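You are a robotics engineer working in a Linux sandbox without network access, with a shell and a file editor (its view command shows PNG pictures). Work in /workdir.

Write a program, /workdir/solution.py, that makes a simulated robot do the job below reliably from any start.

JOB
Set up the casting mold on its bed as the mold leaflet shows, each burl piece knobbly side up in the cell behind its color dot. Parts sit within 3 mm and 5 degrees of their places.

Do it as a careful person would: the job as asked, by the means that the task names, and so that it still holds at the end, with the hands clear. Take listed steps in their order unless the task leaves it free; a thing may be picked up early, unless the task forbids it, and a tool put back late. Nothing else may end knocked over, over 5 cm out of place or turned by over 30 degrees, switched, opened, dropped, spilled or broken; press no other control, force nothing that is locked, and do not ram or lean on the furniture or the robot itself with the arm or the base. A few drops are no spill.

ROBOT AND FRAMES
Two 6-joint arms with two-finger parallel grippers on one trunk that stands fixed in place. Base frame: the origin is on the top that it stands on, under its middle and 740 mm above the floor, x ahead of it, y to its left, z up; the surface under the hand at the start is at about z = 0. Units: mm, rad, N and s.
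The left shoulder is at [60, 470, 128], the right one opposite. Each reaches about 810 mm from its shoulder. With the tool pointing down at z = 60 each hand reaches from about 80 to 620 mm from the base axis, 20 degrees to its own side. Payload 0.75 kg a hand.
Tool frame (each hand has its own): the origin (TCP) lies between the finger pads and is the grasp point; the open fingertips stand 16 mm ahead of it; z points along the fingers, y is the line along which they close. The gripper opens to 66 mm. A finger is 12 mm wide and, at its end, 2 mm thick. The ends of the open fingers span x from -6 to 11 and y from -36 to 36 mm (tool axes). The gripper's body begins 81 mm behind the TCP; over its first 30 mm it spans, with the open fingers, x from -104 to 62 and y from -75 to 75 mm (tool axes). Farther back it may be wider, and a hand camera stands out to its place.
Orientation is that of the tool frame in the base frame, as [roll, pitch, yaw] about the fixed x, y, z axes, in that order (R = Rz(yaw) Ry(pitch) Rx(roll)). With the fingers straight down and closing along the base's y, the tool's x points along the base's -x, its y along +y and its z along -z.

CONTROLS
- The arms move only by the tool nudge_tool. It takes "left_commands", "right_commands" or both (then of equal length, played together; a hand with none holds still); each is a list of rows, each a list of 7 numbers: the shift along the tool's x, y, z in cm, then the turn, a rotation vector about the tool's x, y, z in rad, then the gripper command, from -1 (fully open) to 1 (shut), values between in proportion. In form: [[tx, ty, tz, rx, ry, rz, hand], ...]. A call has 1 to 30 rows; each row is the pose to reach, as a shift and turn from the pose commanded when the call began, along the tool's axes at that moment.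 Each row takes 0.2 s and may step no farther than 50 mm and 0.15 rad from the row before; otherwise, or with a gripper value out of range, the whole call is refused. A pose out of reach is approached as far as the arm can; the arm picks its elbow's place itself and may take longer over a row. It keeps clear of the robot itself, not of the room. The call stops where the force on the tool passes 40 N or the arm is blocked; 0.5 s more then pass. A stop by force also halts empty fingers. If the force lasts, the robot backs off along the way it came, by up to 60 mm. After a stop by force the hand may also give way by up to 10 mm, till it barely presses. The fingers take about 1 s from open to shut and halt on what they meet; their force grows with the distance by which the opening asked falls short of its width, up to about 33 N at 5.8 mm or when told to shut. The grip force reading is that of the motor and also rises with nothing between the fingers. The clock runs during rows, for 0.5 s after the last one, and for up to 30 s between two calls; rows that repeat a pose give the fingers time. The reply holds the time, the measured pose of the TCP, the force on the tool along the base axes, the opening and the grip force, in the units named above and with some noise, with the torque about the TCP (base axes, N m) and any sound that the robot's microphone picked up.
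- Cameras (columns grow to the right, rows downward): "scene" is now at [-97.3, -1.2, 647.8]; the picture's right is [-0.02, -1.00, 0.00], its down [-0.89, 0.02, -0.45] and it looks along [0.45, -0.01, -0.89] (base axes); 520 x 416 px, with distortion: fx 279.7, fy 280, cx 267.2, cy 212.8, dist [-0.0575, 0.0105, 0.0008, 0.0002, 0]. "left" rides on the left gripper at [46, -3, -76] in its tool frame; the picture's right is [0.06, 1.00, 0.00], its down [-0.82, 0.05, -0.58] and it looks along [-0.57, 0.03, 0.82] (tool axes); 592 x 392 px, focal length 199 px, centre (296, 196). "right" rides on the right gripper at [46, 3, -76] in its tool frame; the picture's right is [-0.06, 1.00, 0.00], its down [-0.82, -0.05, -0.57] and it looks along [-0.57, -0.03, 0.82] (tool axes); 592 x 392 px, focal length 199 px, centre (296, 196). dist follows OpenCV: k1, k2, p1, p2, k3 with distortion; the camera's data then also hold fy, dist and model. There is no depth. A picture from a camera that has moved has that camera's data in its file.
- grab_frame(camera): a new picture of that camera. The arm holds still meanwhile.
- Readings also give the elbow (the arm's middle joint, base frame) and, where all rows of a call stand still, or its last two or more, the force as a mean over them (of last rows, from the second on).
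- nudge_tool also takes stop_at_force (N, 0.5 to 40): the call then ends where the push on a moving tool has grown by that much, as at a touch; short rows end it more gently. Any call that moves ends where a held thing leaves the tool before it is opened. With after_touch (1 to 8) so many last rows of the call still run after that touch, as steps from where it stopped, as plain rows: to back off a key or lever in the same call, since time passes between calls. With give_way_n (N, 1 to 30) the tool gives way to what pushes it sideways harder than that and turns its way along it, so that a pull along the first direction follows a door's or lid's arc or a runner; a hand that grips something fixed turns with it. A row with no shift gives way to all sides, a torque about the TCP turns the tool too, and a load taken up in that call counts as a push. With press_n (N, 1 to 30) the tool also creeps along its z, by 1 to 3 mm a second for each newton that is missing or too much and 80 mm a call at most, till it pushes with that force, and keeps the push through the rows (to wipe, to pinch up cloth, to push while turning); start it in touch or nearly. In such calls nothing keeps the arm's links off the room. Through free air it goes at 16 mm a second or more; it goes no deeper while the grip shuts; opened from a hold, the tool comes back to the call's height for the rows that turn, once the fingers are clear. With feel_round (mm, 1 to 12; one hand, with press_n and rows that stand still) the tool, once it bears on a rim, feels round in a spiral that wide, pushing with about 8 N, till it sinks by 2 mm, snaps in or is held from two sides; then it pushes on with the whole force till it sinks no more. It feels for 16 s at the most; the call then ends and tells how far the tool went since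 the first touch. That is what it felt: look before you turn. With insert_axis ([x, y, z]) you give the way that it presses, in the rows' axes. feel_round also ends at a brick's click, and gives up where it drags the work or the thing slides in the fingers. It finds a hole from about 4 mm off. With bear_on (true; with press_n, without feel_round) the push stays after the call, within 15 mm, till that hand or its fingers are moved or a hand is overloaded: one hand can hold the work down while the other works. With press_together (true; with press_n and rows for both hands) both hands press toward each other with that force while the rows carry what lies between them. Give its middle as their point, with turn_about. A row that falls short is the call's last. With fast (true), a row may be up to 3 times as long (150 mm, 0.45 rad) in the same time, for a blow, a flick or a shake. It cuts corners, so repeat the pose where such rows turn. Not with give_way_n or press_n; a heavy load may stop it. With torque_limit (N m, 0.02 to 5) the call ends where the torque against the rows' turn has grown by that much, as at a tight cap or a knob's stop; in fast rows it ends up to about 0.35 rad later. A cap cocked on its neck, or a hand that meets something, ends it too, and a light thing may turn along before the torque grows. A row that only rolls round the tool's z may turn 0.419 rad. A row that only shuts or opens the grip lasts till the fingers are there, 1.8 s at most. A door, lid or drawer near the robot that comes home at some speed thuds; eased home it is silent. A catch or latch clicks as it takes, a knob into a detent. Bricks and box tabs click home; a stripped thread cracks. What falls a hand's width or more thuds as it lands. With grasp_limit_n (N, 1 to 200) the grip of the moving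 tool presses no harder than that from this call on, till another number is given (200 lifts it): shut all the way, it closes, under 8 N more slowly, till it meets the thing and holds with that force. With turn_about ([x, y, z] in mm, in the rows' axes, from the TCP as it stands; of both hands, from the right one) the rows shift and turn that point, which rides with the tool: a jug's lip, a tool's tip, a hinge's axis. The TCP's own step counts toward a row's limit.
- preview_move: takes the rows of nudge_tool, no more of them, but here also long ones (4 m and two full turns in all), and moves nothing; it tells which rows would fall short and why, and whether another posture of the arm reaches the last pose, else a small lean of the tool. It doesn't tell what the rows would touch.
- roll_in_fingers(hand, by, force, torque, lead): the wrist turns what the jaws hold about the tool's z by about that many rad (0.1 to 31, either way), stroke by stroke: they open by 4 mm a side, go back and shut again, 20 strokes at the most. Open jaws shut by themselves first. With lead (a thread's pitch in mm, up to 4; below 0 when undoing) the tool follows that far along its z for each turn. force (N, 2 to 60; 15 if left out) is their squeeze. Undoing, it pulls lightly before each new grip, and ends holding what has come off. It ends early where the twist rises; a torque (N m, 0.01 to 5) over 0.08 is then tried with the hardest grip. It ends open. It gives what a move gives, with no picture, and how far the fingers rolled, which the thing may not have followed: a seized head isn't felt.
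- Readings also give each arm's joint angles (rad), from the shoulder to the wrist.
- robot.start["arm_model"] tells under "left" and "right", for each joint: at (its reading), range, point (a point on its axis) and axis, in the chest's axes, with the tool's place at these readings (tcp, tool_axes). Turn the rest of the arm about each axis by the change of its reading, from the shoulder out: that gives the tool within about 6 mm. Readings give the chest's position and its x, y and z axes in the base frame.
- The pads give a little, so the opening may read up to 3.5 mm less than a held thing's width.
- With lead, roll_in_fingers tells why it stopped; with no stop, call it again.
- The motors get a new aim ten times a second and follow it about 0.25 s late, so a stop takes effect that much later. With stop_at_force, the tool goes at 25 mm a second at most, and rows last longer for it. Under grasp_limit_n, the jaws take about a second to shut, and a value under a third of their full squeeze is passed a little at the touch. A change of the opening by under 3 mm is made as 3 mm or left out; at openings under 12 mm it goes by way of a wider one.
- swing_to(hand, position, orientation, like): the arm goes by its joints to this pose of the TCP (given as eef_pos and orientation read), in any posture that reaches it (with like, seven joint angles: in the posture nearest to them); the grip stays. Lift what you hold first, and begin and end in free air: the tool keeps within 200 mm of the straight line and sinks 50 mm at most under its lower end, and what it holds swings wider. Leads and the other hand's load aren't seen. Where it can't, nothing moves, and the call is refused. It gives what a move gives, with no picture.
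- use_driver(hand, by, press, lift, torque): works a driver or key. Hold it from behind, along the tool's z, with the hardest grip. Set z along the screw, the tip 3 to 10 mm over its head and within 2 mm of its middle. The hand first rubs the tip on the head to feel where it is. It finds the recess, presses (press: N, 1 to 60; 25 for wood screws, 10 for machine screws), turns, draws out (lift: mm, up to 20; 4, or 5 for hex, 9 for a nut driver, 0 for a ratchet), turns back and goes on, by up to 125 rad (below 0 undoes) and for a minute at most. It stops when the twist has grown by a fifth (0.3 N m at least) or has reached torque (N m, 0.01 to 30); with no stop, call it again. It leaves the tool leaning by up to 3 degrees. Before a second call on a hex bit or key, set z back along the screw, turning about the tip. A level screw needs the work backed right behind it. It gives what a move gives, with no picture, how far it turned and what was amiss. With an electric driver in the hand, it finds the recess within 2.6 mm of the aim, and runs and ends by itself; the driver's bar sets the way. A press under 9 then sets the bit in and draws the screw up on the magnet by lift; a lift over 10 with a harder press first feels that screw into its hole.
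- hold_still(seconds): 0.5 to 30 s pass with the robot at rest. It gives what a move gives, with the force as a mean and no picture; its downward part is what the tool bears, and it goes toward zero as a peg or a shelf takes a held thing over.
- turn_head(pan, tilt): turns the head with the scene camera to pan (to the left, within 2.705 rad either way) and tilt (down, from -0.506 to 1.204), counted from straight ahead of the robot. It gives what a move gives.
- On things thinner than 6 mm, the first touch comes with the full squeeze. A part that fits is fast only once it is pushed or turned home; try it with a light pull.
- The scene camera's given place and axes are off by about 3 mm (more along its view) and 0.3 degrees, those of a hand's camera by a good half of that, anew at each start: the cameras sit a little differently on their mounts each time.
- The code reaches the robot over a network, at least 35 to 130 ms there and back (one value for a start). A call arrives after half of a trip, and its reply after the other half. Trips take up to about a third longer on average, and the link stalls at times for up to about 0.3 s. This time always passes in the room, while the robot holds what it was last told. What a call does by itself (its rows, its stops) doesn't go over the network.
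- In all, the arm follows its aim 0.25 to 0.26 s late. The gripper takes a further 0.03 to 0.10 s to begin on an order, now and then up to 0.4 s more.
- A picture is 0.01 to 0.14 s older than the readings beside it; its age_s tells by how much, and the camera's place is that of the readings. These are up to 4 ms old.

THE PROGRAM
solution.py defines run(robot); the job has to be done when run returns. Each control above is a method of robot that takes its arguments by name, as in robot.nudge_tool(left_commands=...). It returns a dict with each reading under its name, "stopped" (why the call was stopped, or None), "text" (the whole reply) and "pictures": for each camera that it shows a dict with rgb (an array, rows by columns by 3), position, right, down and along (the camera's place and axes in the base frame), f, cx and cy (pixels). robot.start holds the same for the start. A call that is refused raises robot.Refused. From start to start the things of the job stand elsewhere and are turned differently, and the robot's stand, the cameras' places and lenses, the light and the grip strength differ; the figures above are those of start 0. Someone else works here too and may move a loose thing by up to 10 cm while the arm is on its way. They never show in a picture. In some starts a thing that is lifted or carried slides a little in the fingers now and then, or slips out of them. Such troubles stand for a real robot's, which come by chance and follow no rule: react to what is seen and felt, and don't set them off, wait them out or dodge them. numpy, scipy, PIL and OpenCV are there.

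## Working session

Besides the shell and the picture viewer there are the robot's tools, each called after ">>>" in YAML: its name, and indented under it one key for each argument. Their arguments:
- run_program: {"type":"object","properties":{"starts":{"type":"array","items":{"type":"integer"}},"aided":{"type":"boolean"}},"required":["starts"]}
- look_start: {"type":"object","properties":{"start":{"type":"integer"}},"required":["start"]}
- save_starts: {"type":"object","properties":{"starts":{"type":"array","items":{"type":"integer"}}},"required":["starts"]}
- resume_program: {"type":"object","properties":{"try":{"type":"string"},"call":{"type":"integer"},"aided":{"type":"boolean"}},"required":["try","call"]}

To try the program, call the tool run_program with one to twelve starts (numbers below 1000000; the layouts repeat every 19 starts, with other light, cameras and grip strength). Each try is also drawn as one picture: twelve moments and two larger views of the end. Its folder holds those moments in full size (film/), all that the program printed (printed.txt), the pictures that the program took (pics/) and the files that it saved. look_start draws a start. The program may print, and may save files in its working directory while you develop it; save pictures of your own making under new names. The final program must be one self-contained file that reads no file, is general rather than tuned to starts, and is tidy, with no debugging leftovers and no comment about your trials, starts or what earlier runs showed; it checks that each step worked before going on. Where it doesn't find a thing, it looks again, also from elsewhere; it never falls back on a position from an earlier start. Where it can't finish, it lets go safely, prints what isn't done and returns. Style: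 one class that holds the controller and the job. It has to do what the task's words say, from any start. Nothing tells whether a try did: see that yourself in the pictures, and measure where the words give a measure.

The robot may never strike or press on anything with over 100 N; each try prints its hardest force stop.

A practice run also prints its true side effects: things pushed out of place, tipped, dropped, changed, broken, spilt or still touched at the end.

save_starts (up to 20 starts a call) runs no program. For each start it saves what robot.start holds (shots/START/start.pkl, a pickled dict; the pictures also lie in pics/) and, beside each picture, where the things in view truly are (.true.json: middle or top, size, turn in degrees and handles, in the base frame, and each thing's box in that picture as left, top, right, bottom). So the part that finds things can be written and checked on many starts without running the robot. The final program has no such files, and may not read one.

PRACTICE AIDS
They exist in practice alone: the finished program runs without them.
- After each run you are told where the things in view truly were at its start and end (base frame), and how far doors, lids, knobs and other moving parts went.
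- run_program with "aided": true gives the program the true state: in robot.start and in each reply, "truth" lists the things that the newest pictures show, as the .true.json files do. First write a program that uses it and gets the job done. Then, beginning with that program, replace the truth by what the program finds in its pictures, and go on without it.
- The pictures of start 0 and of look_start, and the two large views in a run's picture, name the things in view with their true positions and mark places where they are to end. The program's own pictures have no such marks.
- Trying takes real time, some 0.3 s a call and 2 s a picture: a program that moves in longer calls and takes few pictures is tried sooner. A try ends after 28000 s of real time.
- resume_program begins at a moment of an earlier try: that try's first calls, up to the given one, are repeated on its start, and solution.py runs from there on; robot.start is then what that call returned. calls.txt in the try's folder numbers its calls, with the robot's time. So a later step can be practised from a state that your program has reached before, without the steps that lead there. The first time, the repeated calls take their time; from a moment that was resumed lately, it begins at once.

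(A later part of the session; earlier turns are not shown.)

```bash
cd /workdir && ls && cat build.sh && wc -l src/*.py && cat src/b_arm.py
```

```text
__pycache__
ba.py
build.sh
burls.py
crop.py
dev0.py
e1.py
e2.py
e3.py
e4.py
e5.py
e6.py
e60.py
e61.py
e62.py
e63.py
e64.py
e70.py
e71.py
e72.py
e73.py
e74.py
ed1.py
ed2.py
ed3.py
ed4.py
ed5.py
ed6.py
ed7.py
ed8.py
ed9.py
edit.py
fin.py
hooks.py
keep
kin0.py
lint.py
mkstate.py
mold.py
mont.py
pics
pl.py
plot.py
probe.py
replay.py
res.sh
rj.py
runs
seg.sh
seg2.sh
shots
side.py
slides.py
solution.py
src
start0
sumry.sh
t1.py
t10.py
t11.py
t12.py
t13.py
t14.py
t15.py
t16.py
t17.py
t18.py
t19.py
t2.py
t20.py
t21.py
t22.py
t23.py
t24.py
t25.py
t26.py
t27.py
t28.py
t29.py
t3.py
t30.py
t31.py
t32.py
t33.py
t34.py
t35.py
t36.py
t37.py
t38.py
t39.py
t4.py
t40.py
t41.py
t42.py
t43.py
t44.py
t45.py
t46.py
t47.py
t48.py
t5.py
t50.py
t51.py
t52.py
t53.py
t54.py
t55.py
t56.py
t57.py
t58.py
t59.py
t6.py
t60.py
t61.py
t62.py
t63.py
t64.py
t65.py
t66.py
t67.py
t68.py
t69.py
t7.py
t70.py
t71.py
t72.py
t8.py
t9.py
tmp
vis0.py
x_cap.py
x_centre.py
x_drop.py
x_fall.py
x_over.py
x_over2.py
x_rain.py
x_resume.py
x_slip.py
zoom.py
#!/bin/bash
cd /workdir; cat src/a_vision.py src/b_arm.py src/c_job.py > mold.py
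if [ "$1" = final ]; then cp mold.py solution.py; else (echo "import os; os.environ['OPENBLAS_NUM_THREADS']='1'"; cat mold.py hooks.py $1) > solution.py; fi
python -c "import solution" && wc -l mold.py
  561 src/a_vision.py
   92 src/b_arm.py
 1283 src/c_job.py
 1936 total


# ------------------------------------------------------------------ arms

UPPER_ARM, ELBOW_OFFSET, FOREARM, HAND_LENGTH = 300, 59.5, 300, 199.8
JOINT_LOW, JOINT_HIGH = (-3, -1.75, .1, -2.2, .3, -2.95), (3, 1.17, 2.9, 2.2, 2.15, 2.95)
FRICTION_LAG = np.array([1.8, 10, 5.5, 2, 2, 2]) * 1e-3
DOWN = turn(y=PI)
FINGERTIP, FULL_GAP, TRAVEL_HEIGHT = 16, 66, 92
CAMERA_MOUNT = {'left': shift(46.4, -2.8, -76) @ turn(-.4901, -.4618, 1.4598),
                'right': shift(46.4, 2.8, -76) @ turn(-.4691, -.4980, 1.5744)}

# Errors of an arm: joint offsets, two sags, its base, its camera's mount, and a local remainder.
ARM_SIGMAS = np.r_[[.03] * 6, [.008] * 2, [3] * 3, [.003] * 3, [.5] * 3, [.002] * 3,
                   [.5] * 3, [.002] * 3]
LOCAL = slice(20, 26)


def tool_pose(shoulder, angles):
    waist, lift, elbow, roll, bend, spin = angles
    return (pose(shoulder) @ turn(z=waist) @ turn(y=lift) @ shift(ELBOW_OFFSET, 0, UPPER_ARM)
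            @ turn(y=elbow) @ shift(z=FOREARM) @ turn(z=roll) @ turn(y=bend) @ turn(z=spin)
            @ shift(z=HAND_LENGTH))


def wrist_of(shoulder, tool):
    return tool[:3, 3] - HAND_LENGTH * tool[:3, 2] - shoulder


def joint_angles(shoulder, tool):
    wrist = wrist_of(shoulder, tool)
    upper, skew = np.hypot(UPPER_ARM, ELBOW_OFFSET), np.arctan2(ELBOW_OFFSET, UPPER_ARM)
    cosine = (wrist @ wrist - upper ** 2 - FOREARM ** 2) / (2 * upper * FOREARM)
    fold = np.arccos(np.clip(cosine, -1, .97))  # an elbow that gets straight may flip over
    waist = np.arctan2(wrist[1], wrist[0])
    lift = (np.arctan2(np.hypot(*wrist[:2]), wrist[2]) - skew
            - np.arctan2(FOREARM * np.sin(fold), upper + FOREARM * np.cos(fold)))
    rest = (turn(z=waist) @ turn(y=lift + fold + skew))[:3, :3].T @ tool[:3, :3]
    return np.array([waist, lift, fold + skew, np.arctan2(rest[1, 2], rest[0, 2]),
                     np.arccos(np.clip(rest[2, 2], -1, 1)), np.arctan2(rest[2, 1], -rest[2, 0])])


def true_tool(arm, reading, errors=None):
    """Where the tool is when it reads like this."""
    errors = arm.errors if errors is None else errors
    angles = joint_angles(arm.shoulder, reading)
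    plain = tool_pose(arm.shoulder, angles)
    sag = np.hypot(*wrist_of(arm.shoulder, reading)[:2]) / 500, np.sin(angles[1] + angles[2])
    angles += errors[:6]
    angles[1:3] += errors[6:8] * sag
    return (motion(errors[8:14], (300, 0, 0)) @ tool_pose(arm.shoulder, angles)
            @ inverse(plain) @ reading @ motion(errors[LOCAL]))


def true_camera(arm, reading, errors=None):
    errors = arm.errors if errors is None else errors
    return true_tool(arm, reading, errors) @ CAMERA_MOUNT[arm.name] @ motion(errors[14:20])


def reading_for(arm, tool):
    """What the arm has to read for its tool to be at this pose."""
    reading = tool
    for _ in range(4):
        reading = reading @ inverse(true_tool(arm, reading)) @ tool
    return reading


def hand_points(gap):
    """Points on the fingers and the gripper's body, in the tool's frame."""
    points = [(x, y, z) for x in np.linspace(-104, 62, 7) for y in np.linspace(-75, 75, 6)
              for z in (-81, -125)]
    points += [(x, y, -68) for x in (35, 60) for y in (-20, 20)]
    for back in (0, 5, 10, 16, 24, 34, 46, 60, 75):
        width, thickness = 5 + .28 * back, 2 + .45 * back
        points += [(x, side * (gap / 2 + y), FINGERTIP - back) for side in (1, -1)
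                   for x in (-width, 0, width) for y in (0, thickness)]
    return np.array(points)


def tip_height(tool):
    return carry(tool, (0, 0, FINGERTIP))[2]


def distances(points, body):
    """From each point to the body; negative inside it."""
    local = carry(inverse(body.pose), points)[:, None]
    outside = np.maximum(body.shape.boxes[..., 0] - local, local - body.shape.boxes[..., 1])
    return (np.linalg.norm(np.maximum(outside, 0), axis=2) + np.minimum(outside.max(2), 0)).min(1)


def raised(frame, height):
    return shift(z=height) @ frame
```

```bash
cd /workdir && sed -n 1,470p src/c_job.py
```

```text
# ------------------------------------------------------------------ the job

STAGES = ('wall', 'divider', 'burl', 'yoke')
LEAN = .17  # by how much a part is leant as it enters its seat
CELL_REACH = 13  # how deep the fingers may go between the walls, which yield a little
CELL_OPENING = 3.2  # and by how much they open there
CENTRED, TOLERANCE = 1.7, 3  # how near to its place a burl piece is set, and has to be
TOUCH, PRESS = 2.5, 7  # the pushes (N) that tell a touch and that bring a part home
MOST_SPLAY = 3.5  # by how much the walls' tops may part
HOME = {'wall': 1.6, 'divider': 4, 'yoke': 2.1}  # how high a part may read when it is home
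MOST_TILT = .3  # how far the hand follows the tilt of a fallen part
SHOVE = 60  # how far a part is pushed that the fingers cannot get round
PATIENCE = 24  # after so many troubles the job is given up

# How far below its top a standing part is gripped, and at which places along it, the best first.
GRIPS = {'wall': (26, (0, -38, 38, -68, 68)), 'divider': (21, (5,)), 'burl': (11, (0,)),
         'yoke': (13, (12, -14, 38, -38))}
GRIP_LEANS = np.radians((0, 10, 20, 30, 42, -12, -24, -38))


def alike(shape, frame):
    """The poses of an upright shape that look the same as this one."""
    return [frame] if shape is WALL else [frame, frame @ turn(z=PI)]


def place_in(seat, part):
    """The seat's pose, turned the way that the part is."""
    return min(alike(part.shape, seat.pose), key=lambda goal: np.abs(goal - part.pose).sum())


def filled(seats):
    return [seat for seat in seats if seat.part]


def slides_at(seat, goal):
    """The seat's ways to slide in, along the x and y of a part at this pose."""
    return (seat.slides @ goal[:3, :2]).round()


def leaning(shape, slide):
    """The turn that dips the edge of a part that leads as it slides this way."""
    return turn(-LEAN * slide[1], 2 * slide[0] / shape.size[0])


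class Trouble(Exception):
    """A step did not work."""


SETBACKS = Trouble, ValueError, cv2.error  # the last two come of pictures that make no sense


class MoldSetter:
    """The controller of both arms, and the job that they do."""

    def __init__(self, robot):
        self.robot = robot
        self.arms = [self.make_arm(name) for name in HANDS]
        self.note(robot.start)
        self.bed = None
        self.seats = []
        self.parts = [Record(shape=shape, pose=None, guesses=[], eye=None, seat=None)
                      for shape in (WALL, WALL, *[DIVIDER] * 4, *BURLS.values(), YOKE, YOKE)]
        self.leaflets = []
        self.scene = None
        self.decoys = []
        self.failed_picks = []
        self.spilt = False  # whether a missing part may have fallen into the mold
        self.troubles = 0

    # -------------------------------------------------------------- moving

    def make_arm(self, name):
        start = self.robot.start
        reading = self.read_pose(start, name)
        shoulder = np.add(start['arm_model'][name]['point'][1], start['chest position'])
        return Record(name=name, shoulder=shoulder, command=reading, reading=reading,
                      errors=np.zeros(len(ARM_SIGMAS)), spread=np.diag(ARM_SIGMAS ** 2),
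                      last_look=reading, lag=np.array([0, -.012, -.005, 0, 0, 0]),
                      heading=np.zeros(6), grip=-1.0, held=None, hold=None, width=0,
                      drags=[2], parked=False, learnt=False)

    @staticmethod
    def read_pose(reply, name):
        rotation = Rotation.from_euler('xyz', reply[name + '_orientation']).as_matrix()
        return pose(reply[name + '_eef_pos'], rotation)

    def note(self, reply):
        for arm in self.arms:
            arm.reading = self.read_pose(reply, arm.name)
            arm.tool = true_tool(arm, arm.reading)
            arm.gap = reply[arm.name + '_finger_gap']
            arm.push = reply[arm.name + '_wrist_force'][2]
            if arm.held:
                arm.held.pose = arm.tool @ arm.hold

    def play(self, arm, commands):
        """Send the tool's command through these poses."""
        path = [arm.command]
        for command in commands:
            start, step = path[-1], offset(command, path[-1])
            count = int(max(np.linalg.norm(step[:3]) / 48, np.linalg.norm(step[3:]) / .145)) + 1
            path += [motion(step * (k + 1) / count, start[:3, 3]) @ start for k in range(count)]
        steps = [offset(inverse(arm.command) @ command, np.eye(4)) for command in path[1:31]]
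        rows = [[*(step[:3] / 10).tolist(), *step[3:].tolist(), arm.grip] for step in steps]
        try:
            reply = self.robot.nudge_tool(**{arm.name + '_commands': rows})
        except self.robot.Refused as refusal:
            raise Trouble(f'a move was refused: {refusal}')
        arm.command = arm.command @ motion(steps[-1])
        self.note(reply)
        if reply['stopped']:
            arm.command, arm.heading = arm.reading, np.zeros(6)
            raise Trouble(f'the {arm.name} arm stopped: {reply["stopped"]}')
        if 'out of reach' in reply['text']:
            arm.command = tool_pose(arm.shoulder, joint_angles(arm.shoulder, arm.reading) + arm.lag)
        if arm.held and arm.gap < arm.width - 4:
            raise Trouble(f'the {arm.held.shape.kind} has slipped out')
        if path[31:]:
            self.play(arm, path[31:])

    @staticmethod
    def path(arm, start, goal, stride):
        """Poses along a straight line, with the wrist turning as its joints allow."""
        first, last = (joint_angles(arm.shoulder, end) for end in (start, goal))
        way = goal[:3, 3] - start[:3, 3]
        count = int(max(np.linalg.norm(way) / stride, np.abs(last - first).max() / .12)) + 1
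        return [pose(start[:3, 3] + share * way,
                     tool_pose(arm.shoulder, first + share * (last - first))[:3, :3])
                for share in np.arange(1, count + 1) / count]

    def go(self, arm, goal, stride=30):
        """Move the tool through free air, allowing for the joints' sag and friction."""
        commands, previous = [], joint_angles(arm.shoulder, arm.reading)
        for waypoint in self.path(arm, arm.reading, reading_for(arm, goal), stride):
            angles = joint_angles(arm.shoulder, waypoint)
            moving = np.abs(angles - previous) > .12 * FRICTION_LAG + 3e-4
            arm.heading = np.where(moving, np.sign(angles - previous), arm.heading)
            commands.append(tool_pose(arm.shoulder, angles + arm.lag + FRICTION_LAG * arm.heading))
            previous = angles
        arm.parked = False
        self.play(arm, commands)
        behind = joint_angles(arm.shoulder, arm.command) - joint_angles(arm.shoulder, arm.reading)
        arm.lag = np.clip(behind - FRICTION_LAG * arm.heading, -.07, .07)

    def creep(self, arm, *twists, pivot=(0, 0, 0)):
        """Add small twists to the command, one after the other, gently."""
        now, commands = joint_angles(arm.shoulder, arm.reading), []
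        angles = joint_angles(arm.shoulder, arm.command)
        for twist in twists:
            goal = reading_for(arm, motion(twist, pivot) @ arm.tool)
            change = joint_angles(arm.shoulder, goal) - now
            count = 3 + int(np.abs(change).max() / .02)
            commands += [tool_pose(arm.shoulder, angles + change * (k + 1) / count)
                         for k in range(count)]
            angles = angles + change
        self.play(arm, commands + commands[-1:] * 2)

    def reach(self, arm, goal, within=1.5, tries=5, stride=30):
        """Go to a pose in free air and correct till the tool is there."""
        for _ in range(tries):
            self.go(arm, goal, stride)
            miss = offset(goal, arm.tool)
            if np.linalg.norm(miss * (1, 1, .6, 100, 100, 100)) < within:
                return
        if np.linalg.norm(miss[:3]) > within + 4:
            raise Trouble(f'the {arm.name} arm does not get to its goal')

    @staticmethod
    def outline(arm):
        """Points on the hand and on what it holds, in the tool's frame."""
        held = [carry(arm.hold, arm.held.shape.corners)] if arm.held else []
        return np.vstack([hand_points(arm.gap), *held])

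    def lowest(self, arm, tool):
        return carry(tool, self.outline(arm))[:, 2].min()

    def rise(self, arm):
        """Straight up, till everything on the table is passed over."""
        missing = TRAVEL_HEIGHT - self.lowest(arm, arm.tool)
        if missing > 12:
            self.go(arm, raised(arm.tool, missing), stride=12)

    def cross(self, arm, goal):
        """Up and across to a pose, or to over it, by a way that keeps off the leaflets."""
        self.rise(arm)
        goal = raised(goal, max(TRAVEL_HEIGHT - self.lowest(arm, goal), 0))
        points = self.outline(arm)
        enough = min(30, *(self.room(carry(end, points)) - 3 for end in (arm.tool, goal)))
        direct = self.path(arm, arm.tool, goal, 20)
        routes = [[goal]] + [[shift(x) @ direct[int(share * len(direct))], goal]
                             for x in (-40, 40, -80, 80, -120, -160) for share in (.5, .25, .75)]

        def room_along(route):
            return min(enough, *(self.room(carry(tool, points))
                                 for start, end in zip([arm.tool] + route, route)
                                 for tool in self.path(arm, start, end, 20)))
        if room_along(routes[0]) < enough:
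            routes = [max(routes, key=room_along)]
        for waypoint in routes[0]:
            self.go(arm, waypoint)

    def travel(self, arm, goal, within=3):
        """Up, across and down to a pose, with the other arm out of the way."""
        for other in self.arms:
            if other is not arm and not other.held:
                self.park(other)
        across = offset(goal, arm.tool)
        if np.hypot(*across[:2]) > 12 or np.linalg.norm(across[3:]) > .2:
            self.cross(arm, goal)
        self.reach(arm, goal, within, stride=15)

    def park(self, arm):
        if not arm.parked:
            self.cross(arm, shift(240, 500 * np.sign(arm.shoulder[1]), 170) @ DOWN)
            arm.parked = True

    def set_gap(self, arm, gap):
        grip = float(np.clip(1 - gap / (FULL_GAP / 2), -1, 1))
        if abs(grip - arm.grip) > .01:
            arm.grip = grip
            self.play(arm, [arm.command] * 2)

    # -------------------------------------------------------------- seeing

    def bodies(self):
        return [self.bed] + [part for part in self.parts if part.pose is not None]

    def floor_at(self, spots):
        """The height of what a thing would stand on at these spots."""
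        local = np.abs(carry(inverse(self.bed.pose), spots) - BED.middle)
        return np.where((local[:, :2] < BED.size[:2] / 2).all(1), BED_TOP, 0)

    def on_bed(self, shape, frame):
        """Whether any of a shape at this pose is over the bed."""
        return self.floor_at(carry(frame, shape.points)).any()

    def seat_near(self, part):
        """The seat that a part is in or nearly in, or None."""
        near = (seat for seat in self.seats if seat.shape is part.shape and not seat.part
                and np.linalg.norm(offset(part.pose, seat.pose)[:3]) < 8)
        return part.seat or next(near, None)

    def scene_view(self, pan=0):
        self.robot.turn_head(pan=pan, tilt=1.05)
        return make_view(self.robot.grab_frame(camera='scene')['pictures']['scene'])

    def survey(self):
        """Find the bed, the leaflets and the loose parts with the scene camera.

        It sees little of what is in the mold, so parts that are at their seats keep their poses.
        """
        for arm in self.arms:
            self.park(arm)
        self.scene = self.scene_view()
        wood = cv2.erode(hue_map(self.scene, WOOD), np.ones((7, 7)))
        self.scene.wood = cv2.dilate(wood, np.ones((9, 9)))
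        self.leaflets = find_leaflets(self.scene)[1]
        for pan in (0, .3, -.3):
            found = find_bed(self.scene_view(pan) if pan else self.scene)
            if found or self.bed:
                break
        else:
            raise Trouble('the bed is not in sight')
        if not self.bed or found and mismatch(found.pose, self.bed.pose) > 14:
            self.set_bed(found)
        for part in self.parts:
            if part.pose is not None and not self.seat_near(part):
                part.pose = None
        self.spot_missing(self.scene, least=.3)

    def set_bed(self, bed):
        """Begin anew with the bed where it is now; what is seated on it has moved along."""
        seats = self.make_seats(bed)
        for old, new in zip(self.seats, seats):
            if old.part:
                old.part.pose = bed.pose @ inverse(self.bed.pose) @ old.part.pose
                new.part, old.part.seat = old.part, new
        self.bed, self.seats = bed, seats
        for arm in self.arms:
            arm.learnt = False

    def spot_missing(self, view, least):
        """Look for the parts whose places are not known, in what nothing else explains."""
        pixels = np.indices(view.clear.shape)[::-1].reshape(2, -1).T
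        beyond = self.leaflet_room(at_height(view, pixels, 0)).reshape(view.clear.shape) < 4
        taken = find_leaflets(view)[0] | beyond | (view.clear < .5)
        for x, y, radius, _ in BED.dots:
            (dot,), (depth,) = project(view, carry(self.bed.pose, [(x, y, BED_TOP)]))
            cv2.circle(taken, np.int32(dot.clip(-5e3, 5e3).round()).tolist(),
                       int(radius * view.focal[0] / max(depth, 50)), 1, -1)
        for part in self.missing():
            paint = paint_map(view, part.shape.colour) * (1 - taken)
            for body in self.decoys + self.bodies():
                if (body.shape.colour == part.shape.colour).all():
                    paint *= 1 - cv2.dilate(silhouette(view, body), np.ones((3, 3)))
            self.spot(part, view, paint, least)

    def spot(self, part, view, paint, least):
        """Find a loose part roughly by its top, with a guess for each way that it may rest there.

        A find counts if at least this share of the part's edges is in the picture.
        """
        shape = part.shape
        wood = cv2.blur(hue_map(view, WOOD), (17, 17)) * (shape is DIVIDER)
        prior = spread((5, 5, .01, 1e-4, 1e-4, 4 / shape.size[0]))

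        def floor(spots):
            on_holder = sample(wood, project(view, spots * (1, 1, 0))[0][None])[0] > .2
            return np.maximum(self.floor_at(spots), HOLDER_FLOOR * on_holder)

        def matches(among):
            found = [search_top(view, paint, among, shape, rest, floor)
                     for rest in (UPRIGHT, LYING, ON_END)[:2 + (shape.kind == 'burl')]]
            return sorted(found, key=lambda match: -match.score - .15 * stands(match.pose))
        for _ in range(3):
            seeds = seeds_in(view, paint)
            best = matches(seeds)[0] if len(seeds) else None
            if not best or best.score < (.33 if shape is WALL else .2):
                return
            spots = at_height(view, seeds, 30)
            near = np.linalg.norm(spots - spots[best.seed], axis=1) < 25
            fits = [self.fit_part(view, part, match.pose, prior) for match in matches(seeds[near])]
            if max(fit.share for fit in fits) > least:
                part.pose, part.guesses = fits[0].pose, [fit.pose for fit in fits]
                part.eye = view.camera[:3, 3]
                return
            paint = paint * (1 - silhouette(view, Record(shape=shape, pose=best.pose)))

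    @staticmethod
    def make_seats(bed):
        """The parts' places in the leaflet's order, each with its depth and its ways to slide in.

        Walls slide outward, which leaves the dividers the most room.
        """
        def seat(name, shape, x, y, z, yaw, depth, slides=((1, 0), (-1, 0))):
            return Record(name=name, shape=shape, part=None, miss=0, depth=depth,
                          slides=slides @ bed.pose[:3, :2].T,
                          pose=bed.pose @ shift(x, y, z) @ turn(z=yaw))
        top = GROOVE_FLOOR + WALL_HEIGHT
        notch = GROOVE_FLOOR + NOTCH_FLOOR
        walls = [seat(f'{name} wall', WALL, 0, side * WALL_Y, GROOVE_FLOOR, yaw,
                      BED_TOP - GROOVE_FLOOR, [(1, side)])
                 for name, side, yaw in (('near', -1, 0), ('far', 1, PI))]
        dividers = [seat(f'divider {k + 1}', DIVIDER, x, 0, BED_TOP, PI / 2, top - BED_TOP)
                    for k, x in enumerate(SLOT_X)]
        burls = [seat(f'{dye} burl piece', BURLS[dye], x, 0, BED_TOP, PI / 2, top - BED_TOP,
                      [(0, 0)]) for x, _, _, dye in bed.shape.dots]
        yokes = [seat(f'{name} yoke', YOKE, x, 0, notch - YOKE_LEG, PI / 2, top - notch)
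                 for name, x in (('left', -NOTCH_X), ('right', NOTCH_X))]
        return walls + dividers + burls + yokes

    def look(self, arm):
        """Take a picture with a hand's camera, and calibrate the arm on the mold in it."""
        view = make_view(self.robot.grab_frame(camera=arm.name)['pictures'][arm.name])
        mask_fingers(view, arm.gap)
        kept = np.exp(-mismatch(arm.reading, arm.last_look) / 150 - .02)
        arm.last_look = arm.reading
        arm.errors[LOCAL] *= kept
        arm.spread[LOCAL] *= kept
        arm.spread[:, LOCAL] *= kept
        arm.spread[LOCAL, LOCAL] += np.diag(ARM_SIGMAS[LOCAL] ** 2) * (1 - kept ** 2)
        self.place_camera(arm, view)
        view.agreement = self.calibrate(arm, view)
        return view

    @staticmethod
    def place_camera(arm, view):
        view.camera = true_camera(arm, arm.reading)
        arm.tool = true_tool(arm, arm.reading)
        if arm.held:
            arm.held.pose = arm.tool @ arm.hold

    def calibrate(self, arm, view):
        """Update the arm's errors from the bed and the seated parts, as a Kalman filter does."""
        nudges = np.diag(ARM_SIGMAS * .01)
        gain = np.array([offset(true_camera(arm, arm.reading, arm.errors + nudge), view.camera)
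                         for nudge in nudges]).T / np.diag(nudges)
        prior = gain @ arm.spread @ gain.T
        fixed = [self.bed] + [part for part in self.parts
                              if part.seat and part.shape.kind in ('wall', 'divider')]
        fit = align(view, fixed, self.bodies(), view.camera[:3, 3], prior, noise=1)
        if fit.matched < 50 or fit.share < .5:
            return 0
        blend = arm.spread @ gain.T @ np.linalg.inv(prior)
        arm.errors = arm.errors - blend @ fit.twist
        arm.spread = arm.spread - blend @ (prior - fit.spread) @ blend.T
        self.place_camera(arm, view)
        return fit.share

    def fit_part(self, view, part, guess, prior, pivot=None, blind=False):
        """The pose near the guess at which the part fits the picture best."""
        trial = Record(shape=part.shape, pose=guess)
        if part.shape.kind == 'burl':
            view = stencil(view, part.shape)
        pivot = carry(guess, part.shape.middle) if pivot is None else pivot
        others = [body for body in self.bodies() if body is not part]
        fit = align(view, [trial], [trial] + others, pivot, prior, blind=blind)
        fit.pose = motion(fit.twist, pivot) @ guess
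        return fit

    def fit_twice(self, view, part, guess, priors, lowest=-np.inf, **options):
        """Fit with a tight prior and with a wide one, which counts only if it is clearly better."""
        tight, wide = (self.fit_part(view, part, guess, prior, **options) for prior in priors)
        better = wide.matched > 1.08 * tight.matched + 3 and wide.share > tight.share + .04
        return wide if better and wide.pose[2, 3] > lowest else tight

    def measure_held(self, arm, view):
        """Update the held part's pose in the tool. It can slide down and swing between the pads."""
        part = arm.held
        view = Record(**{**vars(view), 'clear': np.ones_like(view.clear)})
        level = np.cross(arm.tool[:3, 1], (0, 0, 1))
        level /= np.linalg.norm(level)
        pads = pose(rotation=np.c_[level, arm.tool[:3, 1], np.cross(level, arm.tool[:3, 1])])
        swing = .006 if part.shape.kind == 'burl' else .06
        priors = (spread((.5, .2, .4, .002, .006, .003), pads),
                  spread((1.5, .2, 5, .002, swing, .003), pads))
        fit = self.fit_twice(view, part, part.pose, priors, pivot=arm.tool[:3, 3],
                             blind=part.shape.kind in ('divider', 'yoke'))
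        if fit.share > .3:
            part.pose, arm.hold = fit.pose, inverse(arm.tool) @ fit.pose
        return fit.share > .3

    def suppositions(self, part):
        """Ever wilder sets of poses that a loose part may have, each with the sigmas to fit by."""
        shape, guesses = part.shape, part.guesses or [part.pose]
        level = []
        for guess in guesses:
            rolls = (0,) if shape is DIVIDER else range(4) if abs(guess[2, 0]) > .7 else (0, 2)
            level += [guess @ about_middle(shape, turn(x=roll * PI / 2) @ turn(z=yaw))
                      for roll in rolls for yaw in ((0, PI) if shape is WALL else (0,))]
        yaw = 7 / shape.size[0]
        yield level, (6, 6, .2, .003, .003, yaw)
        sightline = part.eye - part.pose[:3, 3]
        lifts = [pose(sightline * height / sightline[2])
                 for height in ((0, 12, 28, 40) if self.on_bed(shape, part.pose) else (0, 12))]
        yield [lift @ guess for guess in level for lift in lifts], (7, 7, 5, .1, .1, yaw)
        yield ([lift @ guess @ about_middle(shape, turn(x=roll)) for guess in guesses
                for lift in lifts[::2] for roll in (-1, -.5, .5, 1)], (9, 9, 7, .15, .15, yaw))

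    def identify(self, view, part):
        """Measure how a loose part rests, starting from its guesses. True if it is seen."""
        def merit(fit):
            return fit.cover * (1 - .1 * (fit.pose[2, 2] < -.7)) - fit.extent / 2
        best = None
        good, poor = (.65, .4) if part.shape.kind == 'burl' else (.8, .5)
        for guesses, sigmas in self.suppositions(part):
            fits = [self.fit_part(view, part, guess, spread(sigmas)) for guess in guesses]
            fit = max(fits, key=merit)
            if best is None or merit(fit) > max(merit(best), 0) + .1 * best.cover + 4:
                best = fit
            if best.share > good and best.matched > 60:
                break
        if best.share < poor or best.matched < 15:
            return False
        part.pose, part.guesses = best.pose, []
        if (part.shape is DIVIDER and part.pose[2, 2] < 0
                or part.shape.kind == 'burl' and is_reversed(view, part, self.bodies())):
            part.pose = part.pose @ about_middle(part.shape, turn(x=PI))
        return True

    # -------------------------------------------------------------- planning

    @staticmethod
    def grasps(shape, rest, shared, higher=0):
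        """Ways to hold a resting part from above: the tool's pose in its frame, the width, a cost.

        A shared grasp leaves room for the other hand.
        """
```

```bash
cd /workdir && sed -n 470,900p src/c_job.py
```

```text
        """
        depth, places = GRIPS[shape.kind]
        placed = resting(shape, rest)
        ends = carry(placed, shape.boxes[0].T if shape is YOKE else shape.corners)
        size = np.ptp(ends, axis=0)
        height = ends[:, 2].max() - min(depth - higher, size[2] - 2.5)
        tips = inverse(placed) @ shift(*ends.mean(0)[:2], height)
        grasps = []
        for quarter in range(4):
            length, width = np.roll(size[:2], quarter)
            if width > (50 if shared else 60):
                continue
            aside = min(.28 * length, 26)
            for lean, place in product(GRIP_LEANS, (aside, -aside) if shared else places):
                tool = (tips @ turn(z=quarter * PI / 2) @ shift(x=-place) @ turn(y=-lean)
                        @ DOWN @ shift(z=-FINGERTIP))
                cost = ((12 if lean < 0 else 5) * abs(lean) + 200 * max(abs(lean) - .53, 0)
                        + (0 if shared else abs(place - places[0]) ** 3 / 8000))
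                grasps.append(Record(tool=tool, width=width, opening=min(width + 24, FULL_GAP),
                                     cost=cost, shared=shared))
        return grasps

    def grasps_for(self, part):
        """The grasps for a part as it rests.

        One that lies flat is to be handed over. A yoke on the walls is taken above the dividers.
        """
        rest = rest_of(part.pose)
        flat = rest is not UPRIGHT and tilt_of(part.pose) < MOST_TILT
        on_walls = part.shape is YOKE and middle_of(part)[2] > NOTCH_FLOOR
        return self.grasps(part.shape, rest, shared=flat, higher=5 * on_walls)

    @staticmethod
    def grasping(part, grasp):
        """The tool's pose for a grasp, clear of the table and following a tilt only so far."""
        tool = part.pose @ grasp.tool
        axis = np.cross(part.pose[:3, :3] @ rest_of(part.pose)[2, :3], (0, 0, 1))
        righting = axis * max(tilt_of(part.pose) - MOST_TILT, 0) / (np.linalg.norm(axis) + 1e-9)
        tool = motion(np.r_[0, 0, 0, righting], carry(tool, (0, 0, FINGERTIP / 2))) @ tool
        return raised(tool, max(.5 - carry(tool, hand_points(grasp.opening))[:, 2].min(), 0))

    def strain(self, arm, tool):
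        """The cost of working at this pose and of hovering over it."""
        cost = 0
        for each in (tool, raised(tool, 75)):
            angles = joint_angles(arm.shoulder, each)
            stretch = np.linalg.norm(wrist_of(arm.shoulder, each))
            if stretch > 588 or (angles < JOINT_LOW).any() or (angles > JOINT_HIGH).any():
                return np.inf
            cost += max(stretch - 500, 0) ** 2 / 800 + max(280 - stretch, 0) ** 2 / 400
        return cost

    def leaflet_room(self, points):
        """For each point, how far it is before or beside the leaflets, which lean back."""
        least = np.full(len(points), np.inf)
        for first, last in self.leaflets:
            length = np.linalg.norm(last - first)
            along = (last - first) / length
            ahead = np.array([-along[1], along[0]]) * np.sign(-along[1])
            before = .33 * points[:, 2] - (points[:, :2] - first) @ ahead
            beside = np.abs((points[:, :2] - (first + last) / 2) @ along) - length / 2
            least = np.minimum(least, np.maximum(before, beside))
        return least

    def room(self, points):
        """How near these points come to the camera's pole, the arms' feet and the leaflets."""
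        least = np.minimum(np.hypot(points[:, 0], points[:, 1]) - 35, self.leaflet_room(points))
        for arm in self.arms:
            apart = np.linalg.norm((points - arm.shoulder)[:, :2], axis=1)
            least = np.minimum(least, apart - np.maximum(105 - points[:, 2] / 4, 70))
        return least.min()

    def crowding(self, tool, gap, part):
        """The cost of how near the hand comes to other things at this pose."""
        points = carry(tool, hand_points(gap))
        low = points[points[:, 2] < max(90, points[:, 2].min() + 1)]
        near = min([distances(low, body).min() for body in self.bodies() if body is not part
                    and np.linalg.norm(body.pose[:3, 3] - tool[:3, 3]) < 230] + [low[:, 2].min()])
        room = self.room(points)
        if near < 0 or room < 0:
            return np.inf
        spots = project(self.scene, low * (1, 1, 0) + (0, 0, HOLDER_TOP / 2))[0]
        on_holder = (sample(self.scene.wood, spots[None])[0] * (low[:, 2] < HOLDER_TOP)).max()
        cramped = max(35 - room, 0) ** 2 / 30 + 10 * max(8 - room, 0)
        return 60 / (near + 2) + cramped + 60 * on_holder

    def effort(self, arm, tool, gap, part):
        return self.strain(arm, tool) + self.crowding(tool, gap, part)

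    def costs(self, part, tools, gaps):
        """For each arm, the cost of working on the part at each of these poses and openings."""
        costs = np.array([[self.strain(arm, tool) for tool in tools] for arm in self.arms])
        for k in np.flatnonzero(np.isfinite(costs).any(0)):
            costs[:, k] += self.crowding(tools[k], gaps[k], part)
        return costs

    def pick_costs(self, part, grasps, frame):
        """A trouble may have come from the grasp, so after troubles others get their chance."""
        dice = np.random.default_rng(self.troubles)
        chance = dice.uniform(0, min(2 * self.troubles, 12), len(grasps))
        tools = [self.grasping(Record(pose=frame), grasp) for grasp in grasps]
        own = [grasp.cost + np.linalg.norm((tool - frame @ grasp.tool)[:3], axis=0) @ (0, 50, 0, 5)
               for grasp, tool in zip(grasps, tools)]
        return chance + own + self.costs(part, tools, [grasp.opening for grasp in grasps])

    def put_costs(self, part, grasps, frame):
        tools = [frame @ grasp.tool for grasp in grasps]
        return self.costs(part, tools, [grasp.width for grasp in grasps])

    def seat_costs(self, part, grasps, seat, goal):
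        costs = self.put_costs(part, grasps, raised(goal, 12 * (seat.shape.kind == 'burl')))
        entries = [goal @ leaning(seat.shape, slide) for slide in slides_at(seat, goal)]
        entering = [[min(self.strain(arm, entry @ grasp.tool) for entry in entries)
                     for grasp in grasps] for arm in self.arms]
        return costs + np.minimum(entering, 100) / 3

    def cheapest(self, plans, grasps):
        """The best of plans that are given as costs, part, seat and goal, with arm and grasp."""
        costs, part, seat, goal = min(plans, key=lambda plan: plan[0].min())
        hand, index = np.unravel_index(costs.argmin(), costs.shape)
        return Record(arm=self.arms[hand], grasp=grasps[index], part=part, seat=seat, goal=goal,
                      cost=costs.min())

    def plan(self, parts, seats):
        """The cheapest way to bring one of these parts to one of these seats, or nearer to it.

        A plan without a goal only lifts the part, to right it or to put it aside.
        """
        standing = [part for part in parts if stands(part.pose)]
        if not (standing and seats):
            part = parts[self.troubles % len(parts)]
            grasps = self.grasps_for(part)
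            costs = self.pick_costs(part, grasps, part.pose)
            return self.cheapest([(costs, part, None, None)], grasps)
        grasps = self.grasps(seats[0].shape, UPRIGHT, shared=False)
        picks = [(self.pick_costs(part, grasps, part.pose), part) for part in standing]
        handiest_pick, handiest = min(picks, key=lambda item: item[0].min())
        puts = [(self.seat_costs(handiest, grasps, seat, goal), seat, goal)
                for seat in seats for goal in alike(seat.shape, seat.pose)]
        plans = [(pick + put, part, seat, goal) for pick, part in picks for put, seat, goal in puts]
        if min(costs.min() for costs, *_ in plans) > 70:
            best_put = np.min([put for put, *_ in puts], axis=0)
            for spot in self.free_spots(handiest, UPRIGHT, 24):
                costs = handiest_pick + self.put_costs(handiest, grasps, spot)
                if np.isfinite(costs.min()):
                    onward = (self.pick_costs(handiest, grasps, spot) + best_put).min()
                    plans.append((costs + onward + 10, handiest, None, spot))
        return self.cheapest(plans, grasps)

    def footprint(self, part, frame):
        """Points under and round a part at this pose, and the share of bare mat there."""
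        rest = rest_of(frame)
        half = extent(part.shape, rest) / 2 + 14
        patch = [(x, y, 0) for x in np.linspace(-half[0], half[0], 13)
                 for y in np.linspace(-half[1], half[1], 7)]
        points = carry(frame @ pose(part.shape.middle) @ inverse(rest), patch) * (1, 1, 0)
        colours = sample(self.scene.image, project(self.scene, points)[0][None])[0]
        return points, np.mean(np.linalg.norm(hue(colours) - hue(MAT), axis=1) < .2)

    def free_spots(self, part, rest, count):
        """Poses for the resting part on bare mat, first those that both arms reach best."""
        others = [body for body in self.bodies() if body is not part]
        dice = np.random.default_rng(self.troubles)
        draws = dice.uniform((90, -350, 0), (480, 350, 2 * PI), (2000, 3))
        spots = []
        for x, y, yaw in sorted(draws, key=lambda draw: np.hypot(draw[0] - 60, 470 + abs(draw[1]))):
            spot = shift(x, y) @ turn(z=yaw) @ resting(part.shape, rest)
            points, bare = self.footprint(part, spot)
            if (bare > .93 and self.room(points) > 35
                    and all(distances(points + (0, 0, 5), body).min() > 0 for body in others)):
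                spots.append(spot)
            if len(spots) == count:
                break
        return spots

    def meeting(self, giver, taker):
        """The best pose of the held part for a hand-over, and the grasp of the hand that takes it.

        The hands meet in a V, and the taking one comes from what is to be the part's top.
        """
        part, side = giver.held, np.sign(giver.shoulder[1])
        giving = inverse(giver.hold)
        choices = [(np.inf, None, None)]
        rest = UPRIGHT if abs(giving[2, 2]) < .7 else LYING
        for grasp in self.grasps(part.shape, rest, shared=True):
            hands = ((giver, giving, hand_points(giver.gap)),
                     (taker, grasp.tool, hand_points(FULL_GAP)))
            apart = cdist(*(carry(tool, points) for _, tool, points in hands)).min()
            if apart < 8:
                continue
            axes = Rotation.align_vectors([(0, -side, -1), (0, side, -1)],
                                          [giving[:3, 2], grasp.tool[:3, 2]])[0].as_matrix()
            for x, y, yaw in product((190, 250, 310), (-170, 0, 170), (-.5, 0, .5)):
                frame = shift(x, y, 150) @ turn(z=yaw) @ pose(-axes @ part.shape.middle, axes)
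                cost = 200 / apart + grasp.cost + 4 * abs(yaw) + 5 * self.on_bed(part.shape, frame)
                for arm, tool, _ in hands:
                    cost += self.effort(arm, frame @ tool, FULL_GAP, part)
                choices.append((cost, frame, grasp))
        _, frame, grasp = min(choices, key=lambda choice: choice[0])
        if grasp is None:
            raise Trouble(f'there is no way to hand the {part.shape.kind} over')
        return frame, grasp

    # -------------------------------------------------------------- handling

    def viewpoint(self, arm, x, y, z, yaw, lean):
        """A pose over the bed, on the arm's side of it, drawn back till the arm has room."""
        side = np.sign(arm.shoulder[1])
        tool = (pose(self.bed.pose[:3, 3] + (x, side * y, z)) @ turn(z=side * np.radians(yaw))
                @ turn(y=-np.radians(lean)) @ DOWN)
        for _ in range(40):
            if self.room(carry(tool, hand_points(FULL_GAP))) < 35 and tool[0, 3] > 150:
                tool = shift(x=-6) @ tool
            elif np.linalg.norm(wrist_of(arm.shoulder, tool)) > 555:
                tool = shift(y=6 * side) @ tool
        return tool

    def learn_arm(self, arm):
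        """Calibrate an arm on views of the bed from several poses."""
        views = [(-30, 120, 200, 0, 0), (0, 110, 130, -70, 15), (-50, 40, 130, 0, 0),
                 (-30, 70, 150, 50, 0), (-60, 20, 170, 0, 15)]
        self.set_gap(arm, FULL_GAP)
        for first in range(3):
            arm.errors, arm.spread = np.zeros(len(ARM_SIGMAS)), np.diag(ARM_SIGMAS ** 2)
            shares = []
            for spot in np.roll(views, first, axis=0):
                self.travel(arm, self.viewpoint(arm, *spot), within=15)
                shares.append(self.look(arm).agreement)
            if sorted(shares)[1] > .55:
                arm.learnt = True
                return
        raise Trouble(f'the {arm.name} camera does not see the bed')

    def look_from(self, arm, goal, within):
        self.travel(arm, goal, within)
        self.set_gap(arm, FULL_GAP)
        return self.look(arm)

    def search(self):
        """Look for missing parts from elsewhere: with the hands, and with the head turned.

        What is not seen anywhere may be hidden in the mold.
        """
        def views():
            for aside in (0, 200, 330):
                for arm in self.arms:
                    spot = self.viewpoint(arm, -20, aside, 170 + aside / 8, 0, 0)
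                    yield self.look_from(arm, spot, 15)
                    self.park(arm)
                    if not aside:
                        yield self.scene_view(.45 * np.sign(arm.shoulder[1]))
        for view in views():
            self.spot_missing(view, least=.55)
            if not self.missing():
                return
        decoys, self.decoys = self.decoys, []
        suspected = self.spilt
        self.spilt = all(self.on_bed(decoy.shape, decoy.pose) for decoy in decoys)
        if not (suspected and self.spilt and self.take_apart()):
            raise Trouble(f'a {self.missing()[0].shape.kind} is not in sight')

    def lose(self, part, why):
        """Forget where a part is, and pass over that place when it is next looked for."""
        self.decoys.append(Record(shape=part.shape, pose=part.pose))
        part.pose = None
        raise Trouble(why)

    def inspect(self, plan):
        """Hover over the plan's part and measure it, from two places if need be. Gives the arm."""
        arm, part = plan.arm, plan.part
        hover = raised(self.grasping(part, plan.grasp), 55)
        if not np.isfinite(plan.cost):
            arm = min(self.arms, key=lambda arm: np.linalg.norm(arm.shoulder - part.pose[:3, 3]))
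            x, y, _ = part.pose[:3, 3] - self.bed.pose[:3, 3]
            hover = self.viewpoint(arm, x - 30, y * np.sign(arm.shoulder[1]), 110, 0, 0)
        if not (self.identify(self.look_from(arm, hover, 5), part)
                or self.identify(self.look_from(arm, self.beside(arm, hover), 5), part)):
            self.lose(part, f'the {part.shape.kind} is not where it was seen')
        return arm

    def beside(self, arm, tool):
        """A pose a little higher and to the roomier side, for a slanting view."""
        def ease(side):
            return min(self.room(carry(side, hand_points(FULL_GAP))), 40) - self.strain(arm, side)
        return max((raised(tool @ shift(y=y), 15) for y in (-40, 40)), key=ease)

    def take(self, arm, part, grasp):
        """Lower the fingers round the part, shut them and lift it. Gives the grasp as made."""
        before = self.grasping(part, grasp)
        above = top_of(part.shape, part.pose) - tip_height(before) + 10
        found = self.identify(self.look_from(arm, raised(before, above + 8), 3), part)
        if not stands(part.pose):
            grasp = min(self.grasps_for(part),
                        key=lambda each: mismatch(self.grasping(part, each), before))
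        goal = self.grasping(part, grasp)
        if not found or np.linalg.norm(offset(goal, before)[3:]) > .3:
            raise Trouble(f'the {part.shape.kind} is not as it was seen')
        self.set_gap(arm, grasp.opening)
        self.reach(arm, raised(goal, above + 4), within=2.5)
        if not self.descend(arm, np.eye(4), goal, 0, stride=4):
            if offset(arm.tool, goal)[2] > (above - 10) / 2:
                raise Trouble(f'the fingers met something at the {part.shape.kind}')
            self.creep(arm, (0, 0, self.load(arm) / 3, 0, 0, 0))
        self.grip(arm, part, part.pose, grasp)
        if self.on_bed(part.shape, part.pose):
            self.withdraw(arm, GROOVE_FLOOR + WALL_HEIGHT)
        self.go(arm, raised(arm.tool, 14), stride=4)
        self.rise(arm)
        return grasp

    def grip(self, arm, part, frame, grasp):
        """Shut the fingers on the part at this pose. A tilted part may wedge at any width."""
        self.set_gap(arm, 0)
        if abs(arm.gap + 1 - grasp.width) > 4 and (arm.gap < 5 or tilt_of(frame) < MOST_TILT):
            raise Trouble(f'the fingers missed the {part.shape.kind}')
        # The pads centre and square the part; it keeps its place in their plane.
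        planned = inverse(grasp.tool)
        slip = offset(inverse(arm.tool) @ frame, planned) * (1, 0, 1, 0, 1, 0)
        arm.held, arm.hold, arm.width = part, motion(slip, planned[:3, 3]) @ planned, arm.gap

    def shove(self, part):
        """Push a part along its length to a better place, with shut fingers. False without room."""
        rest = rest_of(part.pose)
        grasps = self.grasps(part.shape, rest, shared=True)
        length, _, height = extent(part.shape, rest)
        along = (part.pose @ inverse(rest))[:3, 0]
        tips = middle_of(part) + (0, 0, max(height / 2 - 10, 2.5 - height / 2))
        choices = []
        for way in (0, PI):
            heading = turn(z=np.arctan2(along[1], along[0]) + way)
            landing = pose(SHOVE * heading[:3, 0]) @ part.pose
            bare = self.footprint(part, landing)[1]
            gain = 100 * bare - self.pick_costs(part, grasps, landing).min()
            for arm, facing in product(self.arms, (0, PI)):
                ends = [pose(tips) @ heading @ shift(x - length / 2) @ turn(z=facing) @ DOWN
                        @ shift(z=-FINGERTIP) for x in (-16, SHOVE - 6)]
                cost = sum(self.effort(arm, tool, 0, part) for tool in ends)
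                choices.append((cost - gain, arm, *ends))
        cost, arm, start, end = min(choices, key=lambda choice: choice[0])
        if not np.isfinite(cost):
            return False
        self.travel(arm, raised(start, 30))
        self.set_gap(arm, 0)
        if not self.descend(arm, np.eye(4), start, 0, stride=3):
            raise Trouble(f'the fingers met something at the {part.shape.kind}')
        for waypoint in self.path(arm, start, end, 12):
            self.go(arm, waypoint, stride=4)
        place = middle_of(part)
        self.survey()
        for other in self.bodies():
            if other.shape is part.shape and np.linalg.norm(middle_of(other) - place) < 12:
                self.lose(other, f'the {part.shape.kind} does not slide')
        return True

    def back_off(self, arm, gap):
        """Open the fingers and draw them back along their length."""
        arm.held = None
        self.set_gap(arm, gap)
        self.go(arm, arm.tool @ shift(z=-50), stride=6)

    def hand_over(self, giver):
        """Pass a fallen part to the other hand, which then holds it a quarter turn more upright."""
        part = giver.held
        taker, = (arm for arm in self.arms if arm is not giver)
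        frame, grasp = self.meeting(giver, taker)
        self.travel(giver, frame @ inverse(giver.hold), within=6)
        frame = part.pose
        for back, doubt in ((70, 1), (45, .5)):
            view = self.look_from(taker, frame @ grasp.tool @ shift(z=-back), 4)
            fit = self.fit_part(view, part, frame, spread(doubt * np.repeat([5, .05], 3)))
            if fit.share < .35:
                raise Trouble(f'the {part.shape.kind} is not seen in the other hand')
            frame = fit.pose
        self.reach(taker, frame @ grasp.tool @ shift(z=-35), within=3)
        self.reach(taker, frame @ grasp.tool, within=3, tries=2, stride=6)
        self.grip(taker, part, frame, grasp)
        self.back_off(giver, FULL_GAP)
        return taker

    def put_aside(self, arm):
        """Set the held part on a free spot, in the way that it rests best under the hand."""
        part = arm.held
        spots = self.free_spots(part, rest_of(DOWN @ arm.hold), 80)
        costs = [self.strain(arm, spot @ inverse(arm.hold)) + rank / 8
                 + self.crowding(raised(spot, 4) @ inverse(arm.hold), arm.gap + 14, part)
                 for rank, spot in enumerate(spots)]
        if not np.isfinite(costs).any():
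            raise Trouble(f'there is no free spot for the {part.shape.kind}')
        self.stand_down(arm, spots[np.argmin(costs)])

    def set_down_here(self, arm):
        """As a last resort, lower what is held till it bears on whatever is under it."""
        if arm.held:
            self.descend(arm, np.eye(4), raised(arm.tool, -self.lowest(arm, arm.tool)), 0, stride=4)
            self.let_go(arm, 14)

    def let_go(self, arm, margin):
        """Stop pushing, so that the hand will not spring; open a little and draw it straight up."""
        track = arm.tool
        if self.load(arm) >= TOUCH:
            arm.heading = np.zeros(6)
            self.go(arm, track)
        arm.held = None
        self.set_gap(arm, min(arm.gap + margin, FULL_GAP))
        self.go(arm, raised(track, 18), stride=4)
        self.go(arm, raised(track, 45), stride=8)

    def steer(self, arm, hold, goal, sink):
        """One step of a frame that rides on the tool: sideways toward the goal, and down."""
        now = arm.tool @ hold
        error = offset(goal, now)
        step = .7 * error * (np.abs(error) > (.3, .3, 0, .008, .008, .003))
        step[2] = -sink
        self.creep(arm, step, pivot=now[:3, 3])

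    @staticmethod
    def load(arm):
        """How much harder the arm pushes down than it takes to sink through free air."""
        return arm.push - np.median(arm.drags[-7:])

    def descend(self, arm, hold, goal, height, stride=2):
        """Steer a frame on the tool down to a height over the goal. False if it meets something."""
        for _ in range(50):
            left = offset(arm.tool @ hold, goal)[2] - height
            if left < .6:
                return True
            if self.load(arm) > PRESS:
                break
            before = arm.tool[2, 3]
            self.steer(arm, hold, goal, min(left, stride))
            if before - arm.tool[2, 3] > .6 * stride:
```

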